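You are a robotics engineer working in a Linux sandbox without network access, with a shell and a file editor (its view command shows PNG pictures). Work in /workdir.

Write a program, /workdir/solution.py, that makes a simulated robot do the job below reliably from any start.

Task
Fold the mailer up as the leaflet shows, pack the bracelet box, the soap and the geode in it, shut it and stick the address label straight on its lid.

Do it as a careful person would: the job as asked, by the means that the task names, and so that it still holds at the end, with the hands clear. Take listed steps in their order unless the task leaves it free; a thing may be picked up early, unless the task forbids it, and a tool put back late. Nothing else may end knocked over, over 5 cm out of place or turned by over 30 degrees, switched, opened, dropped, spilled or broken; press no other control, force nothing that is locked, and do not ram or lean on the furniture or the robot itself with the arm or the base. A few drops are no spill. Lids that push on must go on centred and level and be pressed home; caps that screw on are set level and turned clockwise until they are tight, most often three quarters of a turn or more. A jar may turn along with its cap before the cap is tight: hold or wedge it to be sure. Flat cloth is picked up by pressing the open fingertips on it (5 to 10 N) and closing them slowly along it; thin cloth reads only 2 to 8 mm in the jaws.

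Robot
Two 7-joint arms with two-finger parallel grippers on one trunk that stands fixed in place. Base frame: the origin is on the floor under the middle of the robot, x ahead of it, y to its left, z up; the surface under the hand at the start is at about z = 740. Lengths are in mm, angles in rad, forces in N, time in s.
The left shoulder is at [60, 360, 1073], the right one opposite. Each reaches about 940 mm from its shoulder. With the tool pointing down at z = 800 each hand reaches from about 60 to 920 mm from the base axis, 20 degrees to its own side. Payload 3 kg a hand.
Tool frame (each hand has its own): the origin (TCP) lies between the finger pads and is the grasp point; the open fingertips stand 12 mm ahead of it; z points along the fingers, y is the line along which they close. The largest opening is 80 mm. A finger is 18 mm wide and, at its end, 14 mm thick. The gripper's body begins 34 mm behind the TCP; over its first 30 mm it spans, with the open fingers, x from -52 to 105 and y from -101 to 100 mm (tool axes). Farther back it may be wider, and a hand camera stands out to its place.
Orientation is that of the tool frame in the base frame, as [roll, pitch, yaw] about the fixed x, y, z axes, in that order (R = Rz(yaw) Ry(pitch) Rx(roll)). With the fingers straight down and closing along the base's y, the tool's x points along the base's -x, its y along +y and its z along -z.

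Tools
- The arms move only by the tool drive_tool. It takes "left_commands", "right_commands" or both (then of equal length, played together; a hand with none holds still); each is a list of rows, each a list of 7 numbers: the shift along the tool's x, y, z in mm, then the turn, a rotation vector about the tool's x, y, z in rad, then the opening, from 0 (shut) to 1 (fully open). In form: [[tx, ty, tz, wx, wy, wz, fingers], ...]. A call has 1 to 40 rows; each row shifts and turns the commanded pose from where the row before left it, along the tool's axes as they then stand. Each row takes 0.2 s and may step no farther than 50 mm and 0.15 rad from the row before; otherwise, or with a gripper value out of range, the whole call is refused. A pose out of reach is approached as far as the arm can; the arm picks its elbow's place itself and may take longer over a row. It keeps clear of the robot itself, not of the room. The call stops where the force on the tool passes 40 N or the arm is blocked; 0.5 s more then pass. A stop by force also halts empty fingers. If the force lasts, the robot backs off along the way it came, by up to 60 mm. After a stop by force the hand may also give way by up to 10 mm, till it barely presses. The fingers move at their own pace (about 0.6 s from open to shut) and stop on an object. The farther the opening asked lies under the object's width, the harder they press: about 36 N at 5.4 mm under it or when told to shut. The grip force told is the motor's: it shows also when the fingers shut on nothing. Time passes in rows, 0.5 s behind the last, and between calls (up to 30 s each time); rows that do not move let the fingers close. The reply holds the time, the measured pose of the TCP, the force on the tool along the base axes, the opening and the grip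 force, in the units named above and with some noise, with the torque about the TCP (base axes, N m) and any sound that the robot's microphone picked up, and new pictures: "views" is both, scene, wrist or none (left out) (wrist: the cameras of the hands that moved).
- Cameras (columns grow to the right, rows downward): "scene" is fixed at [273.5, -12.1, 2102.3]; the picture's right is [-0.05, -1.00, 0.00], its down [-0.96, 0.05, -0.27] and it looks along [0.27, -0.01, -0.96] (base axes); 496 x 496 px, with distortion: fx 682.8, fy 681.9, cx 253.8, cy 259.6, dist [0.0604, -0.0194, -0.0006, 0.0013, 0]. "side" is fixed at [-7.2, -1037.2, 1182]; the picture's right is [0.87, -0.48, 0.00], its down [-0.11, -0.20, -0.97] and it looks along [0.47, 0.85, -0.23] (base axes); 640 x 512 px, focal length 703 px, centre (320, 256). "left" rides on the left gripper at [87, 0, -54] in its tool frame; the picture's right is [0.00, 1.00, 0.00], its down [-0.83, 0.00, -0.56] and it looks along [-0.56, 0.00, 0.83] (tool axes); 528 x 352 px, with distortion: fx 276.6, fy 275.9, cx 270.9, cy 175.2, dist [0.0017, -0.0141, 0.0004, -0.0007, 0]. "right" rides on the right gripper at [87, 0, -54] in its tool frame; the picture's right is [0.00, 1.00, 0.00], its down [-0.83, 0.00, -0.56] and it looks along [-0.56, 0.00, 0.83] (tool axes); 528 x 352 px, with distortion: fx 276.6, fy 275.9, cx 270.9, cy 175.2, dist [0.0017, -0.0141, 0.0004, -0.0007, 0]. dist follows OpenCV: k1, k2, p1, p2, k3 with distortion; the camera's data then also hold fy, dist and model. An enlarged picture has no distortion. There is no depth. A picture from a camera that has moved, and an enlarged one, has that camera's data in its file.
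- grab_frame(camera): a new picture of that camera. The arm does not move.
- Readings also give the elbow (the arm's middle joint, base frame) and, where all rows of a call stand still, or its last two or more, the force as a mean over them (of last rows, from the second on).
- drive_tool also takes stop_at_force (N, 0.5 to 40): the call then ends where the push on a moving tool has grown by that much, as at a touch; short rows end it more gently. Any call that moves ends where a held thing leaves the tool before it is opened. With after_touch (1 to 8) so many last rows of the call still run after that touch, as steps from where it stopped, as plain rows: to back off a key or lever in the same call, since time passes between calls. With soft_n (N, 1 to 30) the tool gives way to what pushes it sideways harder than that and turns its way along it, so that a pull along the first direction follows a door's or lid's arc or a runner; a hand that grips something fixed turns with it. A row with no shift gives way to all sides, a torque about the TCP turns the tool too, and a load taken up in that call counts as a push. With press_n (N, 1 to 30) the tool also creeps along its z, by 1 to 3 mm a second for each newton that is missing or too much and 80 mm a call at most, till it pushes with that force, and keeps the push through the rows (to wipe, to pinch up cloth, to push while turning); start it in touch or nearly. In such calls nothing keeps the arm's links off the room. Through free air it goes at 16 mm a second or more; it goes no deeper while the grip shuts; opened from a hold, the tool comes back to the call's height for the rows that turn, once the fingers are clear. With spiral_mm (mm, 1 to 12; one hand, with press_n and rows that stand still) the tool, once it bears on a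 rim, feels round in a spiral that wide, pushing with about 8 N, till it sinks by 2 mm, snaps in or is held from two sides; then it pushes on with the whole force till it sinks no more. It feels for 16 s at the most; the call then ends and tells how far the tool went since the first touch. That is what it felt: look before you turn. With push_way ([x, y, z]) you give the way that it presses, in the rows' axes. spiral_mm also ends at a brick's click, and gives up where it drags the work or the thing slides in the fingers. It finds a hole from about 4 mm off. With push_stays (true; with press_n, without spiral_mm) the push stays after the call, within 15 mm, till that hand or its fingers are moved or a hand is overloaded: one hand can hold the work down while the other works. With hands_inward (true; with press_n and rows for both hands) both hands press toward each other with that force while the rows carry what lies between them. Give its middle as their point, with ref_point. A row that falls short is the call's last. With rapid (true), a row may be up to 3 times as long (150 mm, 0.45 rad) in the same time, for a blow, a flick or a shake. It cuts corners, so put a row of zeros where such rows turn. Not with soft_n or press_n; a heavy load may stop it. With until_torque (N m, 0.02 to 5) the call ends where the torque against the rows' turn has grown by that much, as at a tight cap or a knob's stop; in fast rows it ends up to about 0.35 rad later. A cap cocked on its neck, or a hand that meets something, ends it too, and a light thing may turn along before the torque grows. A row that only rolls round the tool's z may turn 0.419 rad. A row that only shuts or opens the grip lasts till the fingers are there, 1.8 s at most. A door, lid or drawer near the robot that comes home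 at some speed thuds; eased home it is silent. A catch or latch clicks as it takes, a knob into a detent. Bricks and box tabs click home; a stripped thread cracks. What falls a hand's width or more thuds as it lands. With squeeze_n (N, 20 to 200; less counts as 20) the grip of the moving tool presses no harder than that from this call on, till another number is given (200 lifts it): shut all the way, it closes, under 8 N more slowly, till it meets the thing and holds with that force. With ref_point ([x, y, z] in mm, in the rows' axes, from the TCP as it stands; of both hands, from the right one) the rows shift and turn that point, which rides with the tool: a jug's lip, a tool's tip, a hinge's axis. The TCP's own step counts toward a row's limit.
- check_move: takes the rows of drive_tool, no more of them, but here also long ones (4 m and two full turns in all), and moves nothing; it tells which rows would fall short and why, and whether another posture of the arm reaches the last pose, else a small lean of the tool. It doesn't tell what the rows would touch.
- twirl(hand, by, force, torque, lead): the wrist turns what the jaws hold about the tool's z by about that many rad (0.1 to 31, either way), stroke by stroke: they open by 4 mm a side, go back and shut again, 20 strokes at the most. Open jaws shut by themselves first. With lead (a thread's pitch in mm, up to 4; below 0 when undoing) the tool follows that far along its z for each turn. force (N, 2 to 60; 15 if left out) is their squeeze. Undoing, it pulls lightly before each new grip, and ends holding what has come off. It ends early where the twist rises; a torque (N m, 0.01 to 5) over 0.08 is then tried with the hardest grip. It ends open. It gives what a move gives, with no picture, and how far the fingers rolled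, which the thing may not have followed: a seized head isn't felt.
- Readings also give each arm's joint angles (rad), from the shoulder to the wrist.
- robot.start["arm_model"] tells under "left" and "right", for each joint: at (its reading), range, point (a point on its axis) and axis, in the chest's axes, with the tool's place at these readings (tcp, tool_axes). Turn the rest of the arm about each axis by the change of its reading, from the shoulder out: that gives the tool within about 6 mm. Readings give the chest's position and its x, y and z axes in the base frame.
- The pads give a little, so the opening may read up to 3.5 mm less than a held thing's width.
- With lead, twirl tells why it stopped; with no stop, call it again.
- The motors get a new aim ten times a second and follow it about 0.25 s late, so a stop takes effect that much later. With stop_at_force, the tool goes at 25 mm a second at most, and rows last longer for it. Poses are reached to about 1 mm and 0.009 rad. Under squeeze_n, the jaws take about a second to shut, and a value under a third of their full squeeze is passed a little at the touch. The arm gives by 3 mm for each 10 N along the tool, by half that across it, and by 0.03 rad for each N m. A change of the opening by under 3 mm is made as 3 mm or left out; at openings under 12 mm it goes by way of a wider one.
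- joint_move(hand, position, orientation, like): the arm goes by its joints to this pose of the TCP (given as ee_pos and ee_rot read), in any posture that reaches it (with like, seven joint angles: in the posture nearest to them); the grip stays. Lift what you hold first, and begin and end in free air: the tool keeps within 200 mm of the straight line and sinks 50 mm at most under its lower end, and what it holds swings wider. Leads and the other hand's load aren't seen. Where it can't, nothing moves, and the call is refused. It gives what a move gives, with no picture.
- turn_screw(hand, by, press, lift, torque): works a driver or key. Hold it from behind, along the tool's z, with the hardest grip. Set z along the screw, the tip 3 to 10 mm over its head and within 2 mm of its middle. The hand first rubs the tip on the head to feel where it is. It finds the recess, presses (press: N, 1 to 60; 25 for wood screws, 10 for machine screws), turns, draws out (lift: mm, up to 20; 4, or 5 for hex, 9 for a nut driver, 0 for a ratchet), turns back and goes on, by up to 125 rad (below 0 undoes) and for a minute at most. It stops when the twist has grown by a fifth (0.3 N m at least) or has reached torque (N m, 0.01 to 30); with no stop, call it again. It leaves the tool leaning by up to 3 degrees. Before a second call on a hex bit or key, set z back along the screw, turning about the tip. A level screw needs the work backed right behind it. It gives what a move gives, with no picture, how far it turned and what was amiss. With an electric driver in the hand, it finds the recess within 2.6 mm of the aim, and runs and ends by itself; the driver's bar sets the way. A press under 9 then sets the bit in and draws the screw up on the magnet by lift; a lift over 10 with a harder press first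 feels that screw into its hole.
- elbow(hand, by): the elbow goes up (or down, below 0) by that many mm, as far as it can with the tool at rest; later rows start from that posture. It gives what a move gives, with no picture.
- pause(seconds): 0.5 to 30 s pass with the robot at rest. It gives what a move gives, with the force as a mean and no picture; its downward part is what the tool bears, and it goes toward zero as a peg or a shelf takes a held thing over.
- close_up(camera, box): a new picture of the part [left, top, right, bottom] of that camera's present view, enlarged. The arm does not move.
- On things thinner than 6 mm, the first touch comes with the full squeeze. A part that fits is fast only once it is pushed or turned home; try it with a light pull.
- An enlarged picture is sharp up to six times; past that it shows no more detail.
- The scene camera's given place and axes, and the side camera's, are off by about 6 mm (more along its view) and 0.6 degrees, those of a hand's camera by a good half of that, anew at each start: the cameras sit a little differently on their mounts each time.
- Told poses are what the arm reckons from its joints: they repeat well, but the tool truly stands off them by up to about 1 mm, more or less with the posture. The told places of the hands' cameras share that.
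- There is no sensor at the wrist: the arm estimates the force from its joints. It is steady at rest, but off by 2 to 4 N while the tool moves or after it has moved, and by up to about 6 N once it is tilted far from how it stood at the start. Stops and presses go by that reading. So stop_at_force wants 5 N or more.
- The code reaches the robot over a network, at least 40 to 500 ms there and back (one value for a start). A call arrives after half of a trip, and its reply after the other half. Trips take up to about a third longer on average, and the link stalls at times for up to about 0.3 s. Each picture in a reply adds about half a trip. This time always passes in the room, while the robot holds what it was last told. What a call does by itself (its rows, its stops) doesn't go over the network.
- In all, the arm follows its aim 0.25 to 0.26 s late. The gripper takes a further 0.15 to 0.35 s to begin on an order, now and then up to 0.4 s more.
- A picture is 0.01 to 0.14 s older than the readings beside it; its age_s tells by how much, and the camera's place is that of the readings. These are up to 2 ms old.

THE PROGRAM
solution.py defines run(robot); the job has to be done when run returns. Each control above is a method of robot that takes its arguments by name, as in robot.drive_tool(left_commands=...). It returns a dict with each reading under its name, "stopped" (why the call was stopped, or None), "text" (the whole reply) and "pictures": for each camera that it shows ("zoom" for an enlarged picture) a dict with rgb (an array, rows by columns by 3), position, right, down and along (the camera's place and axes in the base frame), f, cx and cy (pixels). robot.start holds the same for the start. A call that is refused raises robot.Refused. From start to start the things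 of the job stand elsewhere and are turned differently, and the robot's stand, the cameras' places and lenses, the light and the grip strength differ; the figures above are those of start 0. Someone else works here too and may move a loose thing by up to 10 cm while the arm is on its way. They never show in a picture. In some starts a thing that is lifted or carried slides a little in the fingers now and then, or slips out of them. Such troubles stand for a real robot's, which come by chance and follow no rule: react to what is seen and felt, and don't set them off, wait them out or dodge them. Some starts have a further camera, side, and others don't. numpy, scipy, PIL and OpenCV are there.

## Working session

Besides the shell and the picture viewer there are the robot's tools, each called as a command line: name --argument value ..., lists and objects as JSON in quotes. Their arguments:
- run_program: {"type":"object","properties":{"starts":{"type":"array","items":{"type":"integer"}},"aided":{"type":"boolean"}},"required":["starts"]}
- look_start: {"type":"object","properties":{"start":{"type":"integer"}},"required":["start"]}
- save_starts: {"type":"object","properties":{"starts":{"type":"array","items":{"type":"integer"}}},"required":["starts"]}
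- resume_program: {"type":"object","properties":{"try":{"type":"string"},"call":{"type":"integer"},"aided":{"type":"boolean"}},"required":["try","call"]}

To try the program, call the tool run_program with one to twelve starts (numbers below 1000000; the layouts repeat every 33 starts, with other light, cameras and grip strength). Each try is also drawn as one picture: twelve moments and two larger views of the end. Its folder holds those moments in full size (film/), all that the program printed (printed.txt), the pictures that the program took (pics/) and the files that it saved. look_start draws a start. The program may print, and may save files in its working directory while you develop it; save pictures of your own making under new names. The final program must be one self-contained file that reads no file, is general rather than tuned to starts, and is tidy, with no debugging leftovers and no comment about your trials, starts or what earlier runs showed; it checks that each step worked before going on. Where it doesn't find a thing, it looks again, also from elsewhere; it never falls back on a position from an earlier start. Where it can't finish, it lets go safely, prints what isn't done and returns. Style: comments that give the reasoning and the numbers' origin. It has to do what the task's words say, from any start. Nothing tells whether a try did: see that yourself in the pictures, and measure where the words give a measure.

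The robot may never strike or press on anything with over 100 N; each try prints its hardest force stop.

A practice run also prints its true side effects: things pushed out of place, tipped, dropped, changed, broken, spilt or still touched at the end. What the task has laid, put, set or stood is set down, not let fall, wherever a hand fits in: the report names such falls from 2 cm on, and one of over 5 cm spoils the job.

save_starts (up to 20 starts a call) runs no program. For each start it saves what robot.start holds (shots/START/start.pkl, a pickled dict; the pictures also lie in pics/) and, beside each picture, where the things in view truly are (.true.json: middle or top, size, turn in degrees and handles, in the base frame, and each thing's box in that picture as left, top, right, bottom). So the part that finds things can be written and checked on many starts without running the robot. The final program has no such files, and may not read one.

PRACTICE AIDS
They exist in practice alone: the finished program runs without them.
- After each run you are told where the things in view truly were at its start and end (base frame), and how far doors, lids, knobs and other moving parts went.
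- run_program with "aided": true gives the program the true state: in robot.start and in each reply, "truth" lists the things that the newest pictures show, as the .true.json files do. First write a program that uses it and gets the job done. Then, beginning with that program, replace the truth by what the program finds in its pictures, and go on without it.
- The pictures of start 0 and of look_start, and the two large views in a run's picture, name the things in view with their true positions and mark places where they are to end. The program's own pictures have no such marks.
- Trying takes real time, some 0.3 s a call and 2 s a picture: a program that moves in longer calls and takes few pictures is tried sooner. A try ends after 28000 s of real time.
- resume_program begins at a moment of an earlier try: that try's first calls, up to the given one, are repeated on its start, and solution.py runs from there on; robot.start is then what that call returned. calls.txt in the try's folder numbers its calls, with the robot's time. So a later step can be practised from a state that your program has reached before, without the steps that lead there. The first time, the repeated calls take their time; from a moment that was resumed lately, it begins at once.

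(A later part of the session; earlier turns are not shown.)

```bash
cd /workdir && cat src/d_plan.py
```

```text
# ---------------------------------------------------------------- hand poses in the mailer's frame

LID_CREASE = np.array([54., 59.])       # (v, z) of the lid's crease once the back wall stands
LID_TOP, WALL_TOP = 60.5, 61.
EARS = {1: 'back ear', -1: 'front ear'}
FLAP = ('outer', 'top', 'inner')        # the parts of a side wall
EAR_CORNER = (114.3, 107.7)             # on the flat blank; the highest point of an ear whose wall leans out
PALM = 46.5                             # from the fingertips
LID_LENGTH, TUCK_LENGTH, WALL_LENGTH = 104., 51.3, 57.5
SQUEEZE_JAWS = {'left': 0., 'right': 80.}
LABEL_PLACE = np.array([10., 2.])       # the leaflet shows the label a little right of the lid's middle
LABEL_ON_LID = flat(*LABEL_PLACE, 90, LID_TOP)


def holding(v, toward, lean):
    """Open fingertips on the flat card at v, the hand leant out of the way toward +v or -v."""
    return tip([0, v, CARD], down(90 * toward, 90 * toward, lean), x=8)


def underneath(v, z, toward, lean):
    """The upper edge of open fingertips at (v, z), reaching in under a panel from +v or -v."""
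    return tip([0, v, z], down(90 * toward, 90 * toward, lean), x=-8)


def at_edge(crease, way, length, angle, push):
    """The flat outer side of an open finger against the cut edge of a panel that stands at `angle`, aimed `push` into it."""
    radius = length - push
    point = [25, crease + way * (radius * cos(angle) + .9 * sin(angle)), CARD / 2 + radius * sin(angle) - .9 * cos(angle)]
    return finger_edge(point, down(180), [0, -way], 80)


def under_front(angle, lean, overlap, length=WALL_LENGTH):
    """Fingers under the front wall, `overlap` past its edge."""
    edge = np.array([-54 - length * cos(angle) - 1.5 * sin(angle), 1.5 + length * sin(angle) - 1.5 * cos(angle)])
    slope = max(angle, 90 - lean)
    return underneath(*(edge + overlap * np.array([cos(slope), -sin(slope)])), -1, lean)


def under_back(angle, radius, most=50):
    """Fingers at an angle and radius about the back wall's crease, leant as far as the camera clears the table."""
    height = radius * sin(angle)
    return underneath(54 + radius * cos(angle), height, 1, min(most, ramp(height, 11, 24, 45, 43, 58, 50)))


def behind_ear(s, angle, gap=0.):
    """Closed fingers behind the back ear on side s, leant so as to dodge the lid's wing.

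    Leant farther toward the robot, the hand would line up with its forearm, and the wrist could flip."""
    camera, lean_to, lean, z, offset = (np.interp(angle, (0, 45, 90, 135), values) for values in (
        (-55, -65, -75, -90), (-18, -15, -30, -50), (44, 37, 22, 14), (34, 34, 30, 22), (21, 16, 16, 15)))
    if s < 0:
        camera, lean_to = 180 - camera, 180 - lean_to
    u, v = np.array([90, 54 + .14 * z]) + 38 * unit(-angle) + (offset + gap) * unit(90 - angle)
    return tip([s * u, v, z], down(camera, lean_to, lean))


def astride_ear(s, angle):
    """Fingers astride the front ear on side s, near its tip so that they clear the wall when it is overfolded.

    They hold the wall 5 degrees off square, which keeps the ear's lower edge off the base."""
    way = 90 - s * (90 - angle)
    return pose([s * 90, -54, CARD / 2], rotation([5, 0, 0])) @ tip([*(38 * unit(way)), 32.5], down(way + 180))


def on_side(s, u, v, z):
    """Fingertips that press down on side s, the hand turned and leant to leave room for the other one."""
    return tip([s * u, v, z], down(90 - 90 * s, 90 - 90 * s, 8))


def beside_flap(s, u, z, lean=0., opening=80., v=0.):
    """The inward finger's outer edge at (u, z) on side s, the hand leant outward."""
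    return finger_edge([s * u, v, z], down(-90, 90 - 90 * s, lean), [-s, 0], opening)


def past_flap_tip(outer, top, inner, overlap, lean):
    """(u, z) of a finger that lies against a side flap with these folds, `overlap` past its tip."""
    total = outer + top + inner
    return (np.array([93, 1.5]) + 58 * unit(outer) + 7 * unit(outer + top) + 55.2 * unit(total)
            + 1.5 * unit(total - 90) - overlap * unit(max(total, 90 - lean)))


def at_wing(s, angle, gap=0.):
    """Closed fingers, coming from the side, with their corner 37 mm out on a wing of the upright lid."""
    radius = ramp(angle, 0, 36, 30, 30, 60, 26, 90, 27, 120, 36, 150, 41)
    offset = ramp(angle, 0, 15.5, 30, 14, 60, 9, 90, 3, 120, 9, 150, 14) + gap
    point = np.array([81.3, 56]) + radius * unit(-angle) + offset * unit(90 - angle)
    return tip([s * point[0], point[1], 122], down(90 - 90 * s, 90 - 90 * s, 70))


def astride_nose(rise, tuck, opening=None, lean=None):
    """One fingertip on the lid, which stands `rise` over shut, and one on the tuck flap. Also gives the opening."""
    def way(angle):
        return unit(180 - angle)
    on_lid = LID_CREASE + 75 * way(rise) + 1.5 * way(rise + 90)
    on_tuck = LID_CREASE + LID_LENGTH * way(rise) + 22 * way(rise - tuck) + 1.5 * way(rise - tuck + 90)
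    opening = np.linalg.norm(on_lid - on_tuck) if opening is None else opening
    lean = bearing(on_lid - on_tuck) if lean is None else lean
    return tip([0, *(on_lid - opening / 2 * unit(lean))], down(180, -90, lean)), opening


def at_label(skew, back, z, lean=52):
    """In the label's frame: the right hand at its near right corner, turned `skew` from its length toward the robot.

    19 mm before the feeder the lower finger clears the peel bar; leant 52 degrees the hand clears the table."""
    return tip([*([-19, -30] + back * unit(-90 - skew)), z], down(180 - skew, -90 - skew, lean))


def laying_label(skew, height, back=0.):
    """The right hand with the label's corner `height` over the lid and its far end at its place."""
    free = np.array([76, -42]) @ unit(-skew)        # how far the label stands out of the fingers
    corner = LABEL_PLACE + [32, -19] + (np.sqrt(free ** 2 - height ** 2) - free + back) * unit(-skew)
    return tip([*corner, LID_TOP + height], down(-90 - skew, -skew, 59))


# ---------------------------------------------------------------- where to work

def stance(poses, outline):
    return np.vstack([balls_at(P, opening) for P, opening in poses] + [np.c_[outline, np.zeros(len(outline))]])


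# The farthest that hands and card stand out while the front and back walls are folded (lid to the left) ...
WALL_STANCE = stance([(at_edge(-54, -1, WALL_LENGTH, 0, -8), 80), (under_front(17, 26, 8, 72), 80),
                      (under_front(70, 35, 10, 75), 80), (at_edge(215.5, 1, TUCK_LENGTH, 0, -8), 80),
                      (underneath(285, 12, 1, 24), 80)], BLANK_POINTS)
# ... while the ears and side walls are (lid away from the robot), with the circle that the flaps sweep in the turn to there ...
SIDE_STANCE = stance([(P, opening) for s in SIDE for P, opening in (
    (moved(behind_ear(s, 0, 16), [25 * s, 0, 0]), 0), (behind_ear(s, 45), 0), (beside_flap(s, 224, 0), 80),
    (beside_flap(s, 225, 52, 15, v=-14), 80))],
    [[*(222 * unit(a)), 0] for a in (*range(-10, 110, 6), *range(170, 290, 6))])
# ... and while the box is packed, shut and labelled.
LID_STANCE = stance([(moved(at_wing(s, angle, 15), [u * s, 0, 0]), 0) for s in SIDE for angle in (0, 80) for u in (0, 45)]
                    + [(laying_label(0, 18, back), 13) for back in (0, 50)],
                    [[135 * s, v, 0] for s in SIDE for v in (-75, 110)])


def stance_gap(room, balls, frame):
    return (room.fixed_gaps(apply(frame, balls[:, :3])) - balls[:, 3]).min()


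def work_place(room, balls, yaw, liked_y, ys):
    """The place on the table, within both arms' reach, that leaves the stance the most room."""
    nearest = max(470., room.edge + 75)
    liked_x = np.clip(room.edge + 130, 520, 570)

    def worth(place):
        gap = stance_gap(room, balls, flat(*place, yaw))
        return min(gap, 20) + .25 * min(gap, 45) - .05 * abs(place[0] - liked_x) - .04 * abs(place[1] - liked_y)
    x, y = max(((x, y) for x in np.arange(nearest, max(nearest, 610) + 1, 10) for y in ys), key=worth)
    return {'x': x, 'y': float(y), 'yaw': float(yaw)}


def squeezes(sector):
    """Pairs of points on opposite edges (right hand's, left hand's) for a blank turned near `sector`."""
    if sector % 180:
        pairs = [((u, v), (-u, v)) for u, v in ((139.2, 78), (213.2, 0), (130.4, 175), (139.2, -78))]
    else:
        pairs = [((s * a, -111.5), (s * b, v)) for a, b, v in ((28, 28, 266.8), (50, 106, 202)) for s in SIDE]
    return [pair if sector in (-90, 0) else pair[::-1] for pair in pairs]


def squeezing(pair, push):
    """Both hands' poses with a finger's flat side on the table against each of a pair of edges.

    The right hand reaches over the card with open jaws and uses its outer finger: that keeps its body off the feeder.
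    Both lean a little, since a fingertip that comes down flat jars the arm."""
    across = bearing(np.subtract(pair[1], pair[0]))
    return {'right': tip([*(pair[0] + push * unit(across)), .7], down(across + 90, across + 180, 3), y=-40),
            'left': tip([*(pair[1] - push * unit(across)), 0], down(across + 90, across + 180, 2), y=-14)}


def squeeze_stance(pair):
    return stance([(P, SQUEEZE_JAWS[hand]) for hand, P in squeezing(pair, -9).items()], BLANK_POINTS[::2])


def between(a, b, count):
    """Frames of a blank that slides and turns about its centre of area from state a to state b."""
    centre = np.array([0, 60., 0])
    start, end = (apply(frame_of(state), centre) for state in (a, b))
    turn = wrap(b['yaw'] - a['yaw'])
    return [flat(*(start + t * (end - start))[:2], a['yaw'] + t * turn) @ pose(-centre) for t in np.linspace(0, 1, count)]


def slide_cost(room, frames, pair, mind_goods):
    balls = squeeze_stance(pair)
    points = np.array([apply(frame, balls[:, :3]) for frame in frames])
    gaps = np.minimum(room.fixed_gaps(points), room.goods_gaps(points)) if mind_goods else room.fixed_gaps(points)
    margins = [(gaps - balls[:, 3]).min(1), np.array([apply(frame, [0, 60, 0])[0] for frame in frames]) - room.edge - 35]
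    for (hand, P), point in zip(squeezing(pair, -9).items(), pair):
        finger = np.array([apply(frame, [*point, 0])[0] for frame in frames])
        middle = np.array([(frame @ P)[:2, 3] for frame in frames])
        # Fingers stay on the table, in front of the trunk and within the 814 mm that an upright hand reaches.
        margins += [finger - room.edge + 5, middle[:, 0] - 310, 800 - np.linalg.norm(middle - SHOULDER[hand], axis=1)]
    margins = np.array(margins)
    return (np.maximum(30 - margins, 0) ** 2 + 30 * np.maximum(6 - margins, 0) ** 2).sum(0).mean()


def plan_slides(room, start, goal, mind_goods=True):
    """Slides (pair of edges, end state) that take the flat blank to the goal, a quarter turn at most each."""
    yaw = wrap(start['yaw'])
    sign = int(np.sign(yaw))
    sectors = [sign * turn for turn in range(90 * int(np.ceil(max(abs(yaw) - 58, 0) / 90)), -1, -90)]

    def leg(a, b, sector, count):
        frames = between(a, b, count)
        cost, pair = min((slide_cost(room, frames, pair, mind_goods) + 10 * rank, pair)
                         for rank, pair in enumerate(squeezes(sector)))
        return cost + .002 * ((a['x'] - b['x']) ** 2 + (a['y'] - b['y']) ** 2), pair

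    ways = [(0., start, [])]
    for sector in sectors:
        stops = [goal]
        if sector:
            stops = [{'x': x, 'y': y, 'yaw': sector - sign * turn} for turn in (35, 45, 55)
                     for x in room.edge + np.arange(60, 320, 30) for y in np.arange(-160., 240, 30)]
            stops = sorted(stops, key=lambda stop: leg(stop, stop, sector, 1)[0] + leg(stop, stop, sector - sign * 90, 1)[0] + .001 * sum(
                (stop[k] - end[k]) ** 2 for k in 'xy' for end in (start, goal)))[:14]
        reached = []
        for stop in stops:
            options = [(cost, slides, leg(at, stop, sector, 9)) for cost, at, slides in ways]
            cost, slides, (more, pair) = min(options, key=lambda option: option[0] + option[2][0])
            reached.append((cost + more, stop, slides + [(pair, stop)]))
        ways = reached
    return ways[0][2]


def work_places(room):
    """Where the walls, the sides and the lid are folded. The feeder and the room's other things decide."""
    return {'walls': work_place(room, WALL_STANCE, 0, -70, range(-130, 150, 10)),
            'sides': work_place(room, SIDE_STANCE, -90, 30, range(-30, 210, 10)),
            'lid': work_place(room, LID_STANCE, -90, 30, range(-30, 210, 10))}


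def ground_in_use(room, slides, places):
    """Distance of each place of the room's grid from where card or a low part of a hand will pass."""
    used = np.zeros(room.GRID.shape[:2], np.uint8)

    def mark(frame, balls):
        cells = (apply(frame, balls[:, :3])[:, 1::-1] - room.GRID[0, 0, 1::-1]) / room.CELL
        cv2.fillConvexPoly(used, cv2.convexHull(np.int32(cells[balls[:, 3] == 0])), 1)
        for cell, ball in zip(cells, balls):
            if ball[2] - ball[3] < 32:
                cv2.circle(used, tuple(int(c) for c in cell), int(ball[3] / room.CELL + 1), 1, -1)
    at = room.mailer
    mark(frame_of(at), stance([], BLANK_POINTS))
    for pair, stop in slides:
        for frame in between(at, stop, 9):
            mark(frame, squeeze_stance(pair))
        at = stop
    for place, balls in zip(places.values(), (WALL_STANCE, SIDE_STANCE, LID_STANCE)):
        mark(frame_of(place), balls)
    return ndimage.distance_transform_edt(used == 0) * room.CELL


def parking_place(room, name, near, in_use):
    """Bare table out of the work's way, well within the left arm's reach and clear of the other goods."""
    points = room.GRID
    reach = np.linalg.norm(points[..., :2] - SHOULDER['left'], axis=-1)
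    radius = np.hypot(*GOODS[name][:2]) / 2
    margin = np.minimum.reduce([
        in_use - radius, room.fixed_gaps(points) - 100, room.goods_gaps(points, name) - radius - 15,
        points[..., 0] - room.edge - radius + 10, 780 - reach, points[..., 0] - 330])
    worth = np.minimum(margin, 30) - .01 * np.linalg.norm(points[..., :2] - near, axis=-1)
    return points[np.unravel_index(np.argmax(worth), worth.shape)][:2]
```

```bash
cd /workdir && cat src/c_motion.py
```

```text
# ---------------------------------------------------------------- the room

class Room:
    """What is known to stand on the table, and how far a hand is from it."""
    CELL = 5.
    GRID = plane((650, 0), 760, CELL, TABLE)
    CLUTTER_HEIGHT = 250.               # taken for whatever hides the table and is not part of the job
    FREE_DEPTH = 530.                   # the back of the bench holds brown cartons, which can't be told from it

    def __init__(self):
        self.mailer = None
        self.label = None
        self.goods = {}
        self.edge = None
        self.clutter = None

    def chart(self, views):
        """Finds the table's front edge and how far each place is from the things that are not part of the job.

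        A large thing stands where no view shows bare table. Seen from aside a slim one hides the table only at its
        very foot, so beyond the goods it is enough that most views don't show it."""
        x, y = self.GRID[..., 0], self.GRID[..., 1]
        seen, wood, teal = np.zeros((3, *x.shape))
        for view in views:
            wooden = (view.red > .05) & (view.red < .25) & (view.blue > -.5) & (view.light > .25) & (view.light < 1.2)
            wooden &= view.red + view.blue < -.05       # the floor is redder than the table
            on_hand = view.camera.name in HANDS         # the arms hide much from the scene camera
            for count, mask in ((seen, view.clear & on_hand), (wood, wooden & view.clear), (teal, view.teal)):
                count += view.sample(mask, self.GRID) > .5
        bare = (wood > 0) | largest_patch(ndimage.binary_opening(teal > 0, iterations=4))
        share = ndimage.minimum_filter1d(bare[:, (y[0] > -200) & (y[0] < 450)].mean(1), 13, origin=-6)
        self.edge = float(x[np.argmax(share > .6), 0])
        known = (x < self.edge + 25) | (y < self.label[1, 3]) & (x < self.label[0, 3] + 120)
        for centre, radius in [(good[:2, 3], 60) for good in self.goods.values()] + [(self.feeder()[0][:2, 3], 135)]:
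            known |= np.hypot(x - centre[0], y - centre[1]) < radius
        large = ndimage.binary_opening(~ndimage.binary_opening(bare | known, iterations=2), iterations=2)
        slim = ndimage.binary_opening((wood < .55 * seen) & ~known & (y > max(good[1, 3] for good in self.goods.values()) + 60) & (y > 480))
        self.clutter = ndimage.distance_transform_edt(~(large | slim | (x > self.edge + self.FREE_DEPTH))) * self.CELL

    def feeder(self):
        """The feeder's box, lengthened by the label that stands out of it."""
        overhang = LABEL[1] / 2
        return (self.label @ pose([(FEEDER[0] - overhang) / 2, 0, -FEEDER[2] / 2]),
                np.array([FEEDER[0] + overhang, FEEDER[1], FEEDER[2]]) / 2)

    def fixed_gaps(self, points):
        """Distances from the things that must stay where they are."""
        gaps = np.full(points.shape[:-1], 1e3)
        if self.label is not None:
            gaps = box_distance(*self.feeder(), points)
        if self.clutter is not None:
            cells = np.clip(np.rint((points[..., :2] - self.GRID[0, 0, :2]) / self.CELL).astype(int), 0, len(self.GRID) - 1)
            over = np.maximum(points[..., 2] - TABLE - self.CLUTTER_HEIGHT, 0)
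            gaps = np.minimum(gaps, np.hypot(self.clutter[cells[..., 0], cells[..., 1]], over))
        return gaps

    def goods_gaps(self, points, but=None):
        gaps = np.full(points.shape[:-1], 1e3)
        for name, frame in self.goods.items():
            if name != but:
                half = np.array(GOODS[name]) / 2
                gaps = np.minimum(gaps, box_distance(raised(frame, half[2]), half, points))
        return gaps

    def gaps(self, balls):
        """The least distance from anything, for each set of balls."""
        points = balls[..., :3]
        gaps = np.minimum.reduce([self.fixed_gaps(points), self.goods_gaps(points), points[..., 2] - TABLE])
        for frame, half in panel_boxes(self.mailer) if self.mailer else ():
            gaps = np.minimum(gaps, box_distance(frame, half, points))
        return (gaps - balls[..., 3]).min(-1)


def balls_at(P, opening, load=None):
    balls = hand_balls(opening) if load is None else np.vstack([hand_balls(opening), load])
    return np.c_[apply(P, balls[:, :3]), balls[:, 3]]


def gaps_between(a, b):
    apart = np.linalg.norm(a[..., :, None, :3] - b[..., None, :, :3], axis=-1)
    return (apart - a[..., :, None, 3] - b[..., None, :, 3]).min((-1, -2))


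# ---------------------------------------------------------------- the arms

ELBOWS_OUT = 180.       # by the arm's model, this leaves 45 mm between the forearms at every work place


def turn_between(A, B):
    return Rotation.from_matrix(A[:3, :3].T @ B[:3, :3]).as_rotvec()


def blend(hand, A, B):
    """Poses from A to B, 12 mm and 2.5 degrees apart at most, rolling the way that the wrist can."""
    def parts(P):
        top = -P[:3, 2]
        lean = np.degrees(np.arccos(np.clip(top[2], -1, 1))) * np.r_[unit(bearing(top) + 90), 0]
        camera = bearing(rotation(-lean) @ P[:3, 0])
        return np.r_[P[:3, 3], lean, wrap(camera, -40 if hand == 'left' else 40)]     # the last joint's range
    a, b = parts(A), parts(B)
    count = max(np.linalg.norm(b[:3] - a[:3]) / 12, (np.linalg.norm(b[3:6] - a[3:6]) + abs(b[6] - a[6])) / 2.5, 1)
    return [pose(p[:3], rotation(p[3:6]) @ down(p[6])) for p in np.linspace(a, b, int(np.ceil(count)) + 1)[1:]]


class Arms:
    """Drives the hands: along given paths for the work, round obstacles in between."""

    def __init__(self, robot, room):
        self.robot, self.room = robot, room
        self.readings = dict(robot.start)
        self.jaws = {hand: min(80., self.opening(hand)) for hand in HANDS}
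        self.aim = {hand: self.pose(hand) for hand in HANDS}
        self.load = dict.fromkeys(HANDS)            # balls round what a hand carries
        self.wary = False                           # the last way through free air was not free

    def pose(self, hand):
        return pose(self.readings[hand + '_ee_pos'], Rotation.from_euler('xyz', self.readings[hand + '_ee_rot']).as_matrix())

    def opening(self, hand):
        return float(self.readings[hand + '_opening'])

    def give(self, hand):
        """How far the hand is held off its aim: the arm yields by about 0.4 mm for each newton."""
        return self.pose(hand)[:3, 3] - self.aim[hand][:3, 3]

    def balls(self, hand, loaded=True):
        return balls_at(self.pose(hand), self.opening(hand), self.load[hand] if loaded else None)

    def joints(self, hand, angles):
        """A point on each joint's axis, and the axes, at these joint angles."""
        model = self.robot.start['arm_model'][hand]
        M, points, axes = pose(self.readings['chest position'], np.transpose(self.readings['chest axes'])), [], []
        for point, axis, at, angle in zip(model['point'], model['axis'], model['at'], angles):
            points.append(apply(M, point))
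            axes.append(M[:3, :3] @ axis)
            R = rotation(np.degrees(angle - at) * np.array(axis))
            M = M @ pose(point - R @ point, R)
        return np.array(points), np.array(axes)

    def other_arm(self, hand):
        """Balls round the other hand and its forearm, from the wrist (fifth joint) to the elbow, with the room that the robot keeps."""
        other = opposite(hand)
        points = self.joints(other, self.readings[other + '_joint angles'])[0]
        return np.vstack([self.balls(other), np.c_[np.linspace(points[4], points[3], 6), np.full(6, 80.)]])

    def take_posture(self, hand, angles, P=None):
        """Goes by the joints to the posture nearest to these angles that has the tool at P, or where it is."""
        P = self.pose(hand) if P is None else P
        with suppress(self.robot.Refused):          # a better posture is a help, not a need
            self.note(self.robot.joint_move(hand=hand, like=[float(angle) for angle in angles], position=P[:3, 3].tolist(),
                                            orientation=Rotation.from_matrix(P[:3, :3]).as_euler('xyz').tolist()))
        self.aim[hand] = self.pose(hand)

    def elbow_out(self, hand, angles=None):
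        """How far the elbow stands outward of the upright plane through shoulder and hand."""
        elbow = self.joints(hand, self.readings[hand + '_joint angles'] if angles is None else angles)[0][3, :2]
        return (elbow - SHOULDER[hand]) @ unit(bearing(self.pose(hand)[:2, 3] - SHOULDER[hand]) + 90 * OUTWARD[hand])

    def swing_elbow(self, hand, out):
        """Swings an elbow to `out`, or as far toward it as the joints allow, with the tool at rest."""
        low, high = np.transpose(self.robot.start['arm_model'][hand]['range'])

        def miss(angles):
            return abs(self.elbow_out(hand, angles) - out)

        def play(angles):
            return min((angles - low).min(), (high - angles).min(), .1)
        postures = [np.array(self.readings[hand + '_joint angles'])]
        while miss(postures[-1]) > 10 and len(postures) < 60:
            points, axes = self.joints(hand, postures[-1])
            idle = .05 * np.linalg.svd(np.c_[axes, np.cross(points, axes) / 500].T)[2][-1]        # leaves the tool in place
            angles = min(postures[-1] + idle, postures[-1] - idle, key=miss)
            if miss(angles) >= miss(postures[-1]) or play(angles) < play(postures[-1]):
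                break
            postures.append(angles)
        for angles in postures[:0:-10][::-1]:       # in short moves, so that the tool strays by a few mm only
            self.take_posture(hand, angles)

    def straighten(self, hand):
        """Puts an arm in free air back into its plain posture, so that it works alike whatever went before.

        The first and third joint wind up against each other as the upper arm passes upright. Wound far, they
        unwind without swinging the hand only where the upper arm is upright again."""
        P, (_, _, wound, _, wrist, _, _) = self.aim[hand], self.readings[hand + '_joint angles']
        far = abs(wound) > 1.3 or abs(wrist) > 1.7
        if far:
            self.travel({hand: rest_pose(hand)})
        if far or abs(wound) > .2:
            angles = self.readings[hand + '_joint angles']
            self.take_posture(hand, [angles[0] + angles[2], 0, 0, angles[3], 0, 1, angles[6]])
        if far:
            self.travel({hand: P})

    def free_joints(self, hand):
        """Gets an arm out of a posture in which its joints' limits bar all ways: up as best it can, then by the joints."""
        high = raised(self.aim[hand], TABLE + 380 - self.aim[hand][2, 3])
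        for track in islice(self.routes(hand, high, self.jaws[hand], self.other_arm(hand)), 1):
            with suppress(Trouble):
                self.play({hand: track}, stop_at_force=15)
        self.aim[hand] = self.pose(hand)
        if self.room.gaps(self.balls(hand)) > 100:          # a move by the joints may sink by 50 mm
            self.take_posture(hand, [0, 0, 0, 2.1, 0, 1, -.7], raised(rest_pose(hand), 70))

    def note(self, reply):
        self.readings.update(reply)
        return reply

    def pause(self, seconds):
        self.note(self.robot.pause(seconds=seconds))

    def rows(self, tracks, indices):
        """The robot's commands that lead from the present aim through these entries (pose, opening) of the tracks."""
        commands = {}
        for hand, track in tracks.items():
            A, commands[hand + '_commands'] = self.aim[hand], []
            for P, opening in (track[min(index, len(track) - 1)] for index in indices):
                row = *A[:3, :3].T @ (P[:3, 3] - A[:3, 3]), *turn_between(A, P), opening / 80
                commands[hand + '_commands'].append([float(c) for c in row])
                A = P
        return commands

    def play(self, tracks, **options):
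        """Drives along the tracks, one entry a row. Returns whether a held thing left the fingers."""
        length = max(map(len, tracks.values()))
        for first in range(0, length, 40):
            indices = range(first, min(first + 40, length))
            reply = self.note(self.robot.drive_tool(**self.rows(tracks, indices), **options))
            for hand, track in tracks.items():
                self.aim[hand], self.jaws[hand] = track[min(indices[-1], len(track) - 1)]
            short = 'out of reach' in reply['text'] and max(np.linalg.norm(self.give(hand)) for hand in tracks) > 12
            if reply['stopped'] or short:
                if 'held thing' in (reply['stopped'] or ''):
                    self.aim.update({hand: self.pose(hand) for hand in tracks})
                    return True
                self.aim = {hand: self.pose(hand) for hand in HANDS}        # a stop slackens both arms
                blow = re.search(r'row (\d+) \((\w+) hand\): the force', reply['stopped'] or '')
                if blow and blow[2] not in tracks:
                    raise Jolt(first + int(blow[1]) - 1)
                raise Knock(reply['stopped']) if reply['stopped'] else Trouble('a hand did not reach its place')
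        return False

    def can_play(self, tracks):
        length = max(map(len, tracks.values()))
        indices = np.linspace(length - 1, 0, min(length, 12), endpoint=False).astype(int)[::-1]
        return 'fall short' not in self.robot.check_move(**self.rows(tracks, indices))['text']

    def move(self, paths, step=10., jaws=None, jolts=2, **options):
        """Straight through the given poses, `step` mm a row, the hands keeping pace with each other.

        If the other hand holds the box and is jolted, it presses again and the move goes on."""
        paths = {hand: path if isinstance(path, list) else [path] for hand, path in paths.items()}
        jaws = {**self.jaws, **(jaws or {})}
        tracks = {hand: [] for hand in paths}
        at = dict(self.aim)
        for index in range(max(map(len, paths.values()))):
            to = {hand: path[min(index, len(path) - 1)] for hand, path in paths.items()}
            count = int(np.ceil(max(max(np.linalg.norm(to[hand][:3, 3] - at[hand][:3, 3]) / step,
                                        np.linalg.norm(turn_between(at[hand], to[hand])) / .1, 1) for hand in paths)))
            for hand in paths:
                A, shift, turn = at[hand], to[hand][:3, 3] - at[hand][:3, 3], np.degrees(turn_between(at[hand], to[hand]))
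                tracks[hand] += [(pose(A[:3, 3] + t * shift, A[:3, :3] @ rotation(t * turn)), jaws[hand])
                                 for t in np.arange(1, count + 1) / count]
            at = to
        holding = {hand: self.aim[hand] for hand in HANDS if hand not in paths}
        try:
            let_slip = self.play(tracks, **options)
        except Jolt as jolt:
            if not jolts:
                raise
            self.move(holding, 1.2, jolts=0)
            rest = {hand: [P for P, _ in track[max(jolt.row - 1, 0):]] for hand, track in tracks.items()}
            return self.move(rest, step, jaws, jolts - 1, **options)
        if let_slip:
            # Card that slides out from between the fingers ends a call as a dropped thing does.
            if any(self.load[hand] is not None for hand in paths):
                raise Trouble('the thing slipped out of the fingers')
            self.move(at, step, jaws, jolts, **options)

    def grip(self, hand, opening, **options):
        self.move({hand: self.aim[hand]}, jaws={hand: opening}, **options)

    def land(self, places, depth):
        """Comes down on the places, slowly at the end since the arm stops late, and aims `depth` below them.

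        An arm that aims straight down also pushes away from its shoulder, with a third of the force. That is all
        the friction there is between card and table, so the aim is drawn toward the shoulder to cancel it."""
        self.move({hand: raised(P, 4.5) for hand, P in places.items()}, 8)
        aims = {**self.aim, **{hand: moved(P, depth * np.r_[.3 * unit(bearing(SHOULDER[hand] - P[:2, 3])), -1])
                               for hand, P in places.items()}}
        try:
            self.move({hand: aims[hand] for hand in places}, 1.2 if depth < 3 else 1.5)
        except Knock:       # the table is so hard that even this touch can trip the force stop
            self.move(aims, 1.2)

    def feel(self, places):
        """Touches down on the places and returns by how much each lies higher than thought."""
        self.land(places, 2.5)
        for _ in range(2):
            short = {hand: raised(self.aim[hand], -1.5) for hand in places if self.give(hand)[2] < 1.2}
            if short:
                self.move(short, 1.5)
        return {hand: self.pose(hand)[2, 3] - P[2, 3] for hand, P in places.items()}

    def routes(self, hand, goal, opening, other=None):
        """Tracks to the goal that keep clear of the room and of the balls `other`: the roomy ones first, shortest first."""
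        start, before = self.aim[hand], self.jaws[hand]

        def gaps(track):
            balls = np.array([balls_at(P, jaws, self.load[hand]) for P, jaws in track])
            return np.minimum(self.room.gaps(balls), 1e3 if other is None else gaps_between(balls, other))

        def leg(A, B, jaws):
            track = [(P, jaws) for P in blend(hand, A, B)] if A is not B else []
            return track, gaps(track) if track else []

        def doors(P):
            """Ways out of a tight place: none, back along the fingers, up, and out to the hand's own side."""
            shifts = [-70 * P[:3, 2]] + [[0, OUTWARD[hand] * y, z] for y, z in ((0, 40), (0, 100), (0, 180), (0, 270), (120, 20), (140, 140))]
            return [P] + [moved(P, shift) for shift in shifts if P[2, 3] + shift[2] < TABLE + 400]

        balls = balls_at(goal, opening)
        if (balls[:, 2] - balls[:, 3]).min() < TABLE or other is not None and gaps_between(balls, other) < 2:
            return
        ends = gaps([(start, before), (goal, opening)])
        ways = [(A, B, out, into) for ins in [[(B, leg(B, goal, opening)) for B in doors(goal)]]
                for A, out in ((A, leg(start, A, before)) for A in doors(start)) for B, into in ins]
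        tight = []
        for A, B, out, into in sorted(ways, key=lambda way: 12 * len(way[2][0] + way[3][0]) + np.linalg.norm((way[0] - way[1])[:3, 3])):
            legs = out, leg(A, B, opening), into
            track, found = [row for part in legs for row in part[0]], np.concatenate([part[1] for part in legs])
            # 25 mm are kept where possible; near its ends the way may be as tight as they are.
            need = np.repeat([min(25, ends[0] - 3), 25, min(25, ends[1] - 3)], [len(part[0]) for part in legs])
            index = np.arange(len(track))
            slack = (found - np.minimum.reduce([need, ends[0] - 3 + 3 * index, ends[1] - 3 + 3 * index[::-1]])).min()
            # A stop takes 0.25 s to act: 12 mm a row keeps a blow small; three times that only far from everything.
            near = ndimage.minimum_filter1d(found, 5) < 55
            track = [row for k, row in enumerate(track) if near[k] or k % 3 == 2 or k >= len(track) - 2]
            if slack >= 0:
                yield track
            elif found.min() >= min(2, ends.min() - 3):
                tight.append((slack, track))
        yield from (track for _, track in sorted(tight, key=lambda way: -way[0]))

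    def travel(self, goals, jaws=None, elbows=0.):
        """Takes the hands through free air to their goals, together if they can, else one after the other.

        Each forearm bulges by 130 mm on its inner side. Where the hands work close together, the `elbows`
        have to stand out, so that the bulges face the chest and not each other."""
        jaws = {**self.jaws, **(jaws or {})}
        if len(goals) == 2:
            tracks = {hand: next(self.routes(hand, goals[hand], jaws[hand]), None) for hand in HANDS}
            if all(tracks.values()):
                length = max(map(len, tracks.values()))
                apart = gaps_between(*(np.array([balls_at(*tracks[hand][min(index, len(tracks[hand]) - 1)], self.load[hand])
                                                 for index in range(length)]) for hand in HANDS))
                if apart[-1] > 2 and apart.min() > min(45, apart[0] - 3, apart[-1] - 3) and self.can_play(tracks):
                    return self.arrive(tracks, elbows)

        def way(hand):
            routes = islice(self.routes(hand, goals[hand], jaws[hand], self.other_arm(hand)), 10)
            return next((track for track in routes if self.can_play({hand: track})), None)
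        for hand in sorted(goals, key=lambda hand: -gaps_between(balls_at(goals[hand], jaws[hand]), self.other_arm(hand))):
            track = way(hand)
            if track is None:
                self.free_joints(hand)
                track = way(hand)
            if track is None:
                raise Trouble(f'no clear way for the {hand} hand')
            self.arrive({hand: track}, elbows)

    def arrive(self, tracks, elbows):
        """Plays the tracks, then counts on from where the hands truly are, so that the arm's standing error drops out."""
        try:
            slipped = self.play(tracks, **({'stop_at_force': 15} if self.wary else {}))
        except Knock:
            self.wary = True
            raise
        self.wary = False
        if slipped:
            raise Trouble('the thing slipped out of the fingers')
        for hand in tracks:
            if self.elbow_out(hand) < elbows - 50:
                self.swing_elbow(hand, elbows)
        for attempt in range(3):
            self.aim.update({hand: self.pose(hand) for hand in tracks})
            off = {hand: max(np.linalg.norm(self.aim[hand][:3, 3] - track[-1][0][:3, 3]),
                             200 * np.linalg.norm(turn_between(self.aim[hand], track[-1][0]))) for hand, track in tracks.items()}
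            if max(off.values()) < 5:
                return
            if max(off.values()) > 60 or attempt == 2:
                raise Trouble(f'the {max(off, key=off.get)} hand did not reach its place')
            self.move({hand: track[-1][0] for hand, track in tracks.items()}, 8)

    def withdraw(self):
        """Lets go of any card and draws the hands back along their fingers, last the one that holds the box down."""
        self.pause(.5)
        self.aim = {hand: self.pose(hand) for hand in HANDS}
        goals = {hand: raised(self.aim[hand] @ pose([0, 0, -45]), 10) for hand in HANDS if self.room.gaps(self.balls(hand)) < 30}
        waiting = sorted(goals, key=lambda hand: self.readings[hand + '_force'][2])
        for hand in 2 * waiting:        # an arm that is blocked by the other gets a second turn
            if hand not in goals:
                continue
            try:
                if self.load[hand] is None and 1 < self.opening(hand) < 40:
                    self.grip(hand, self.opening(hand) + 40)
                self.move({hand: goals[hand]}, 5)
                del goals[hand]
            except Trouble:
                for either in HANDS:
                    if self.elbow_out(either) < ELBOWS_OUT:
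                        self.swing_elbow(either, ELBOWS_OUT)


def rest_pose(hand):
    """Over everything on the table, 545 mm before the shoulder, where the upper arm stands upright."""
    return tip([605, OUTWARD[hand] * 320, TABLE + 310], down(OUTWARD[hand] * 140))


def opposite(hand):
    return HANDS[hand == 'left']


def reach_left(hand, P):
    """How much farther the arm could stretch at this pose.

    Its wrist gets 720 mm from the shoulder and lies 207 mm behind the tool's origin, 88 mm off the tool's axis."""
    arm = P[:3, 3] - 207 * P[:3, 2] - [*SHOULDER[hand], 1073]
    return 720 - np.hypot(arm @ P[:3, 2], np.linalg.norm(np.cross(arm, P[:3, 2])) - 88)


def camera_pose(hand, target, side, elevation, distance):
    """The tool pose whose camera looks at the target from the bearing `side`, or as nearly so as the arm allows."""
    eye = np.asarray(target) + distance * np.r_[cos(elevation) * unit(side), sin(elevation)]
    eye[0] = max(eye[0], 300)                       # in front of the chest
    arm = eye[:2] - SHOULDER[hand]
    eye[:2] -= arm * max(0, 1 - 650 / np.linalg.norm(arm))
    side, elevation = bearing(eye - target), bearing([np.linalg.norm((eye - target)[:2]), eye[2] - target[2]])
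    R = down(side, side, 56 - elevation)            # the camera looks 34 degrees off the fingers' line
    return pose(eye - R @ [87, 0, -54], R)
```

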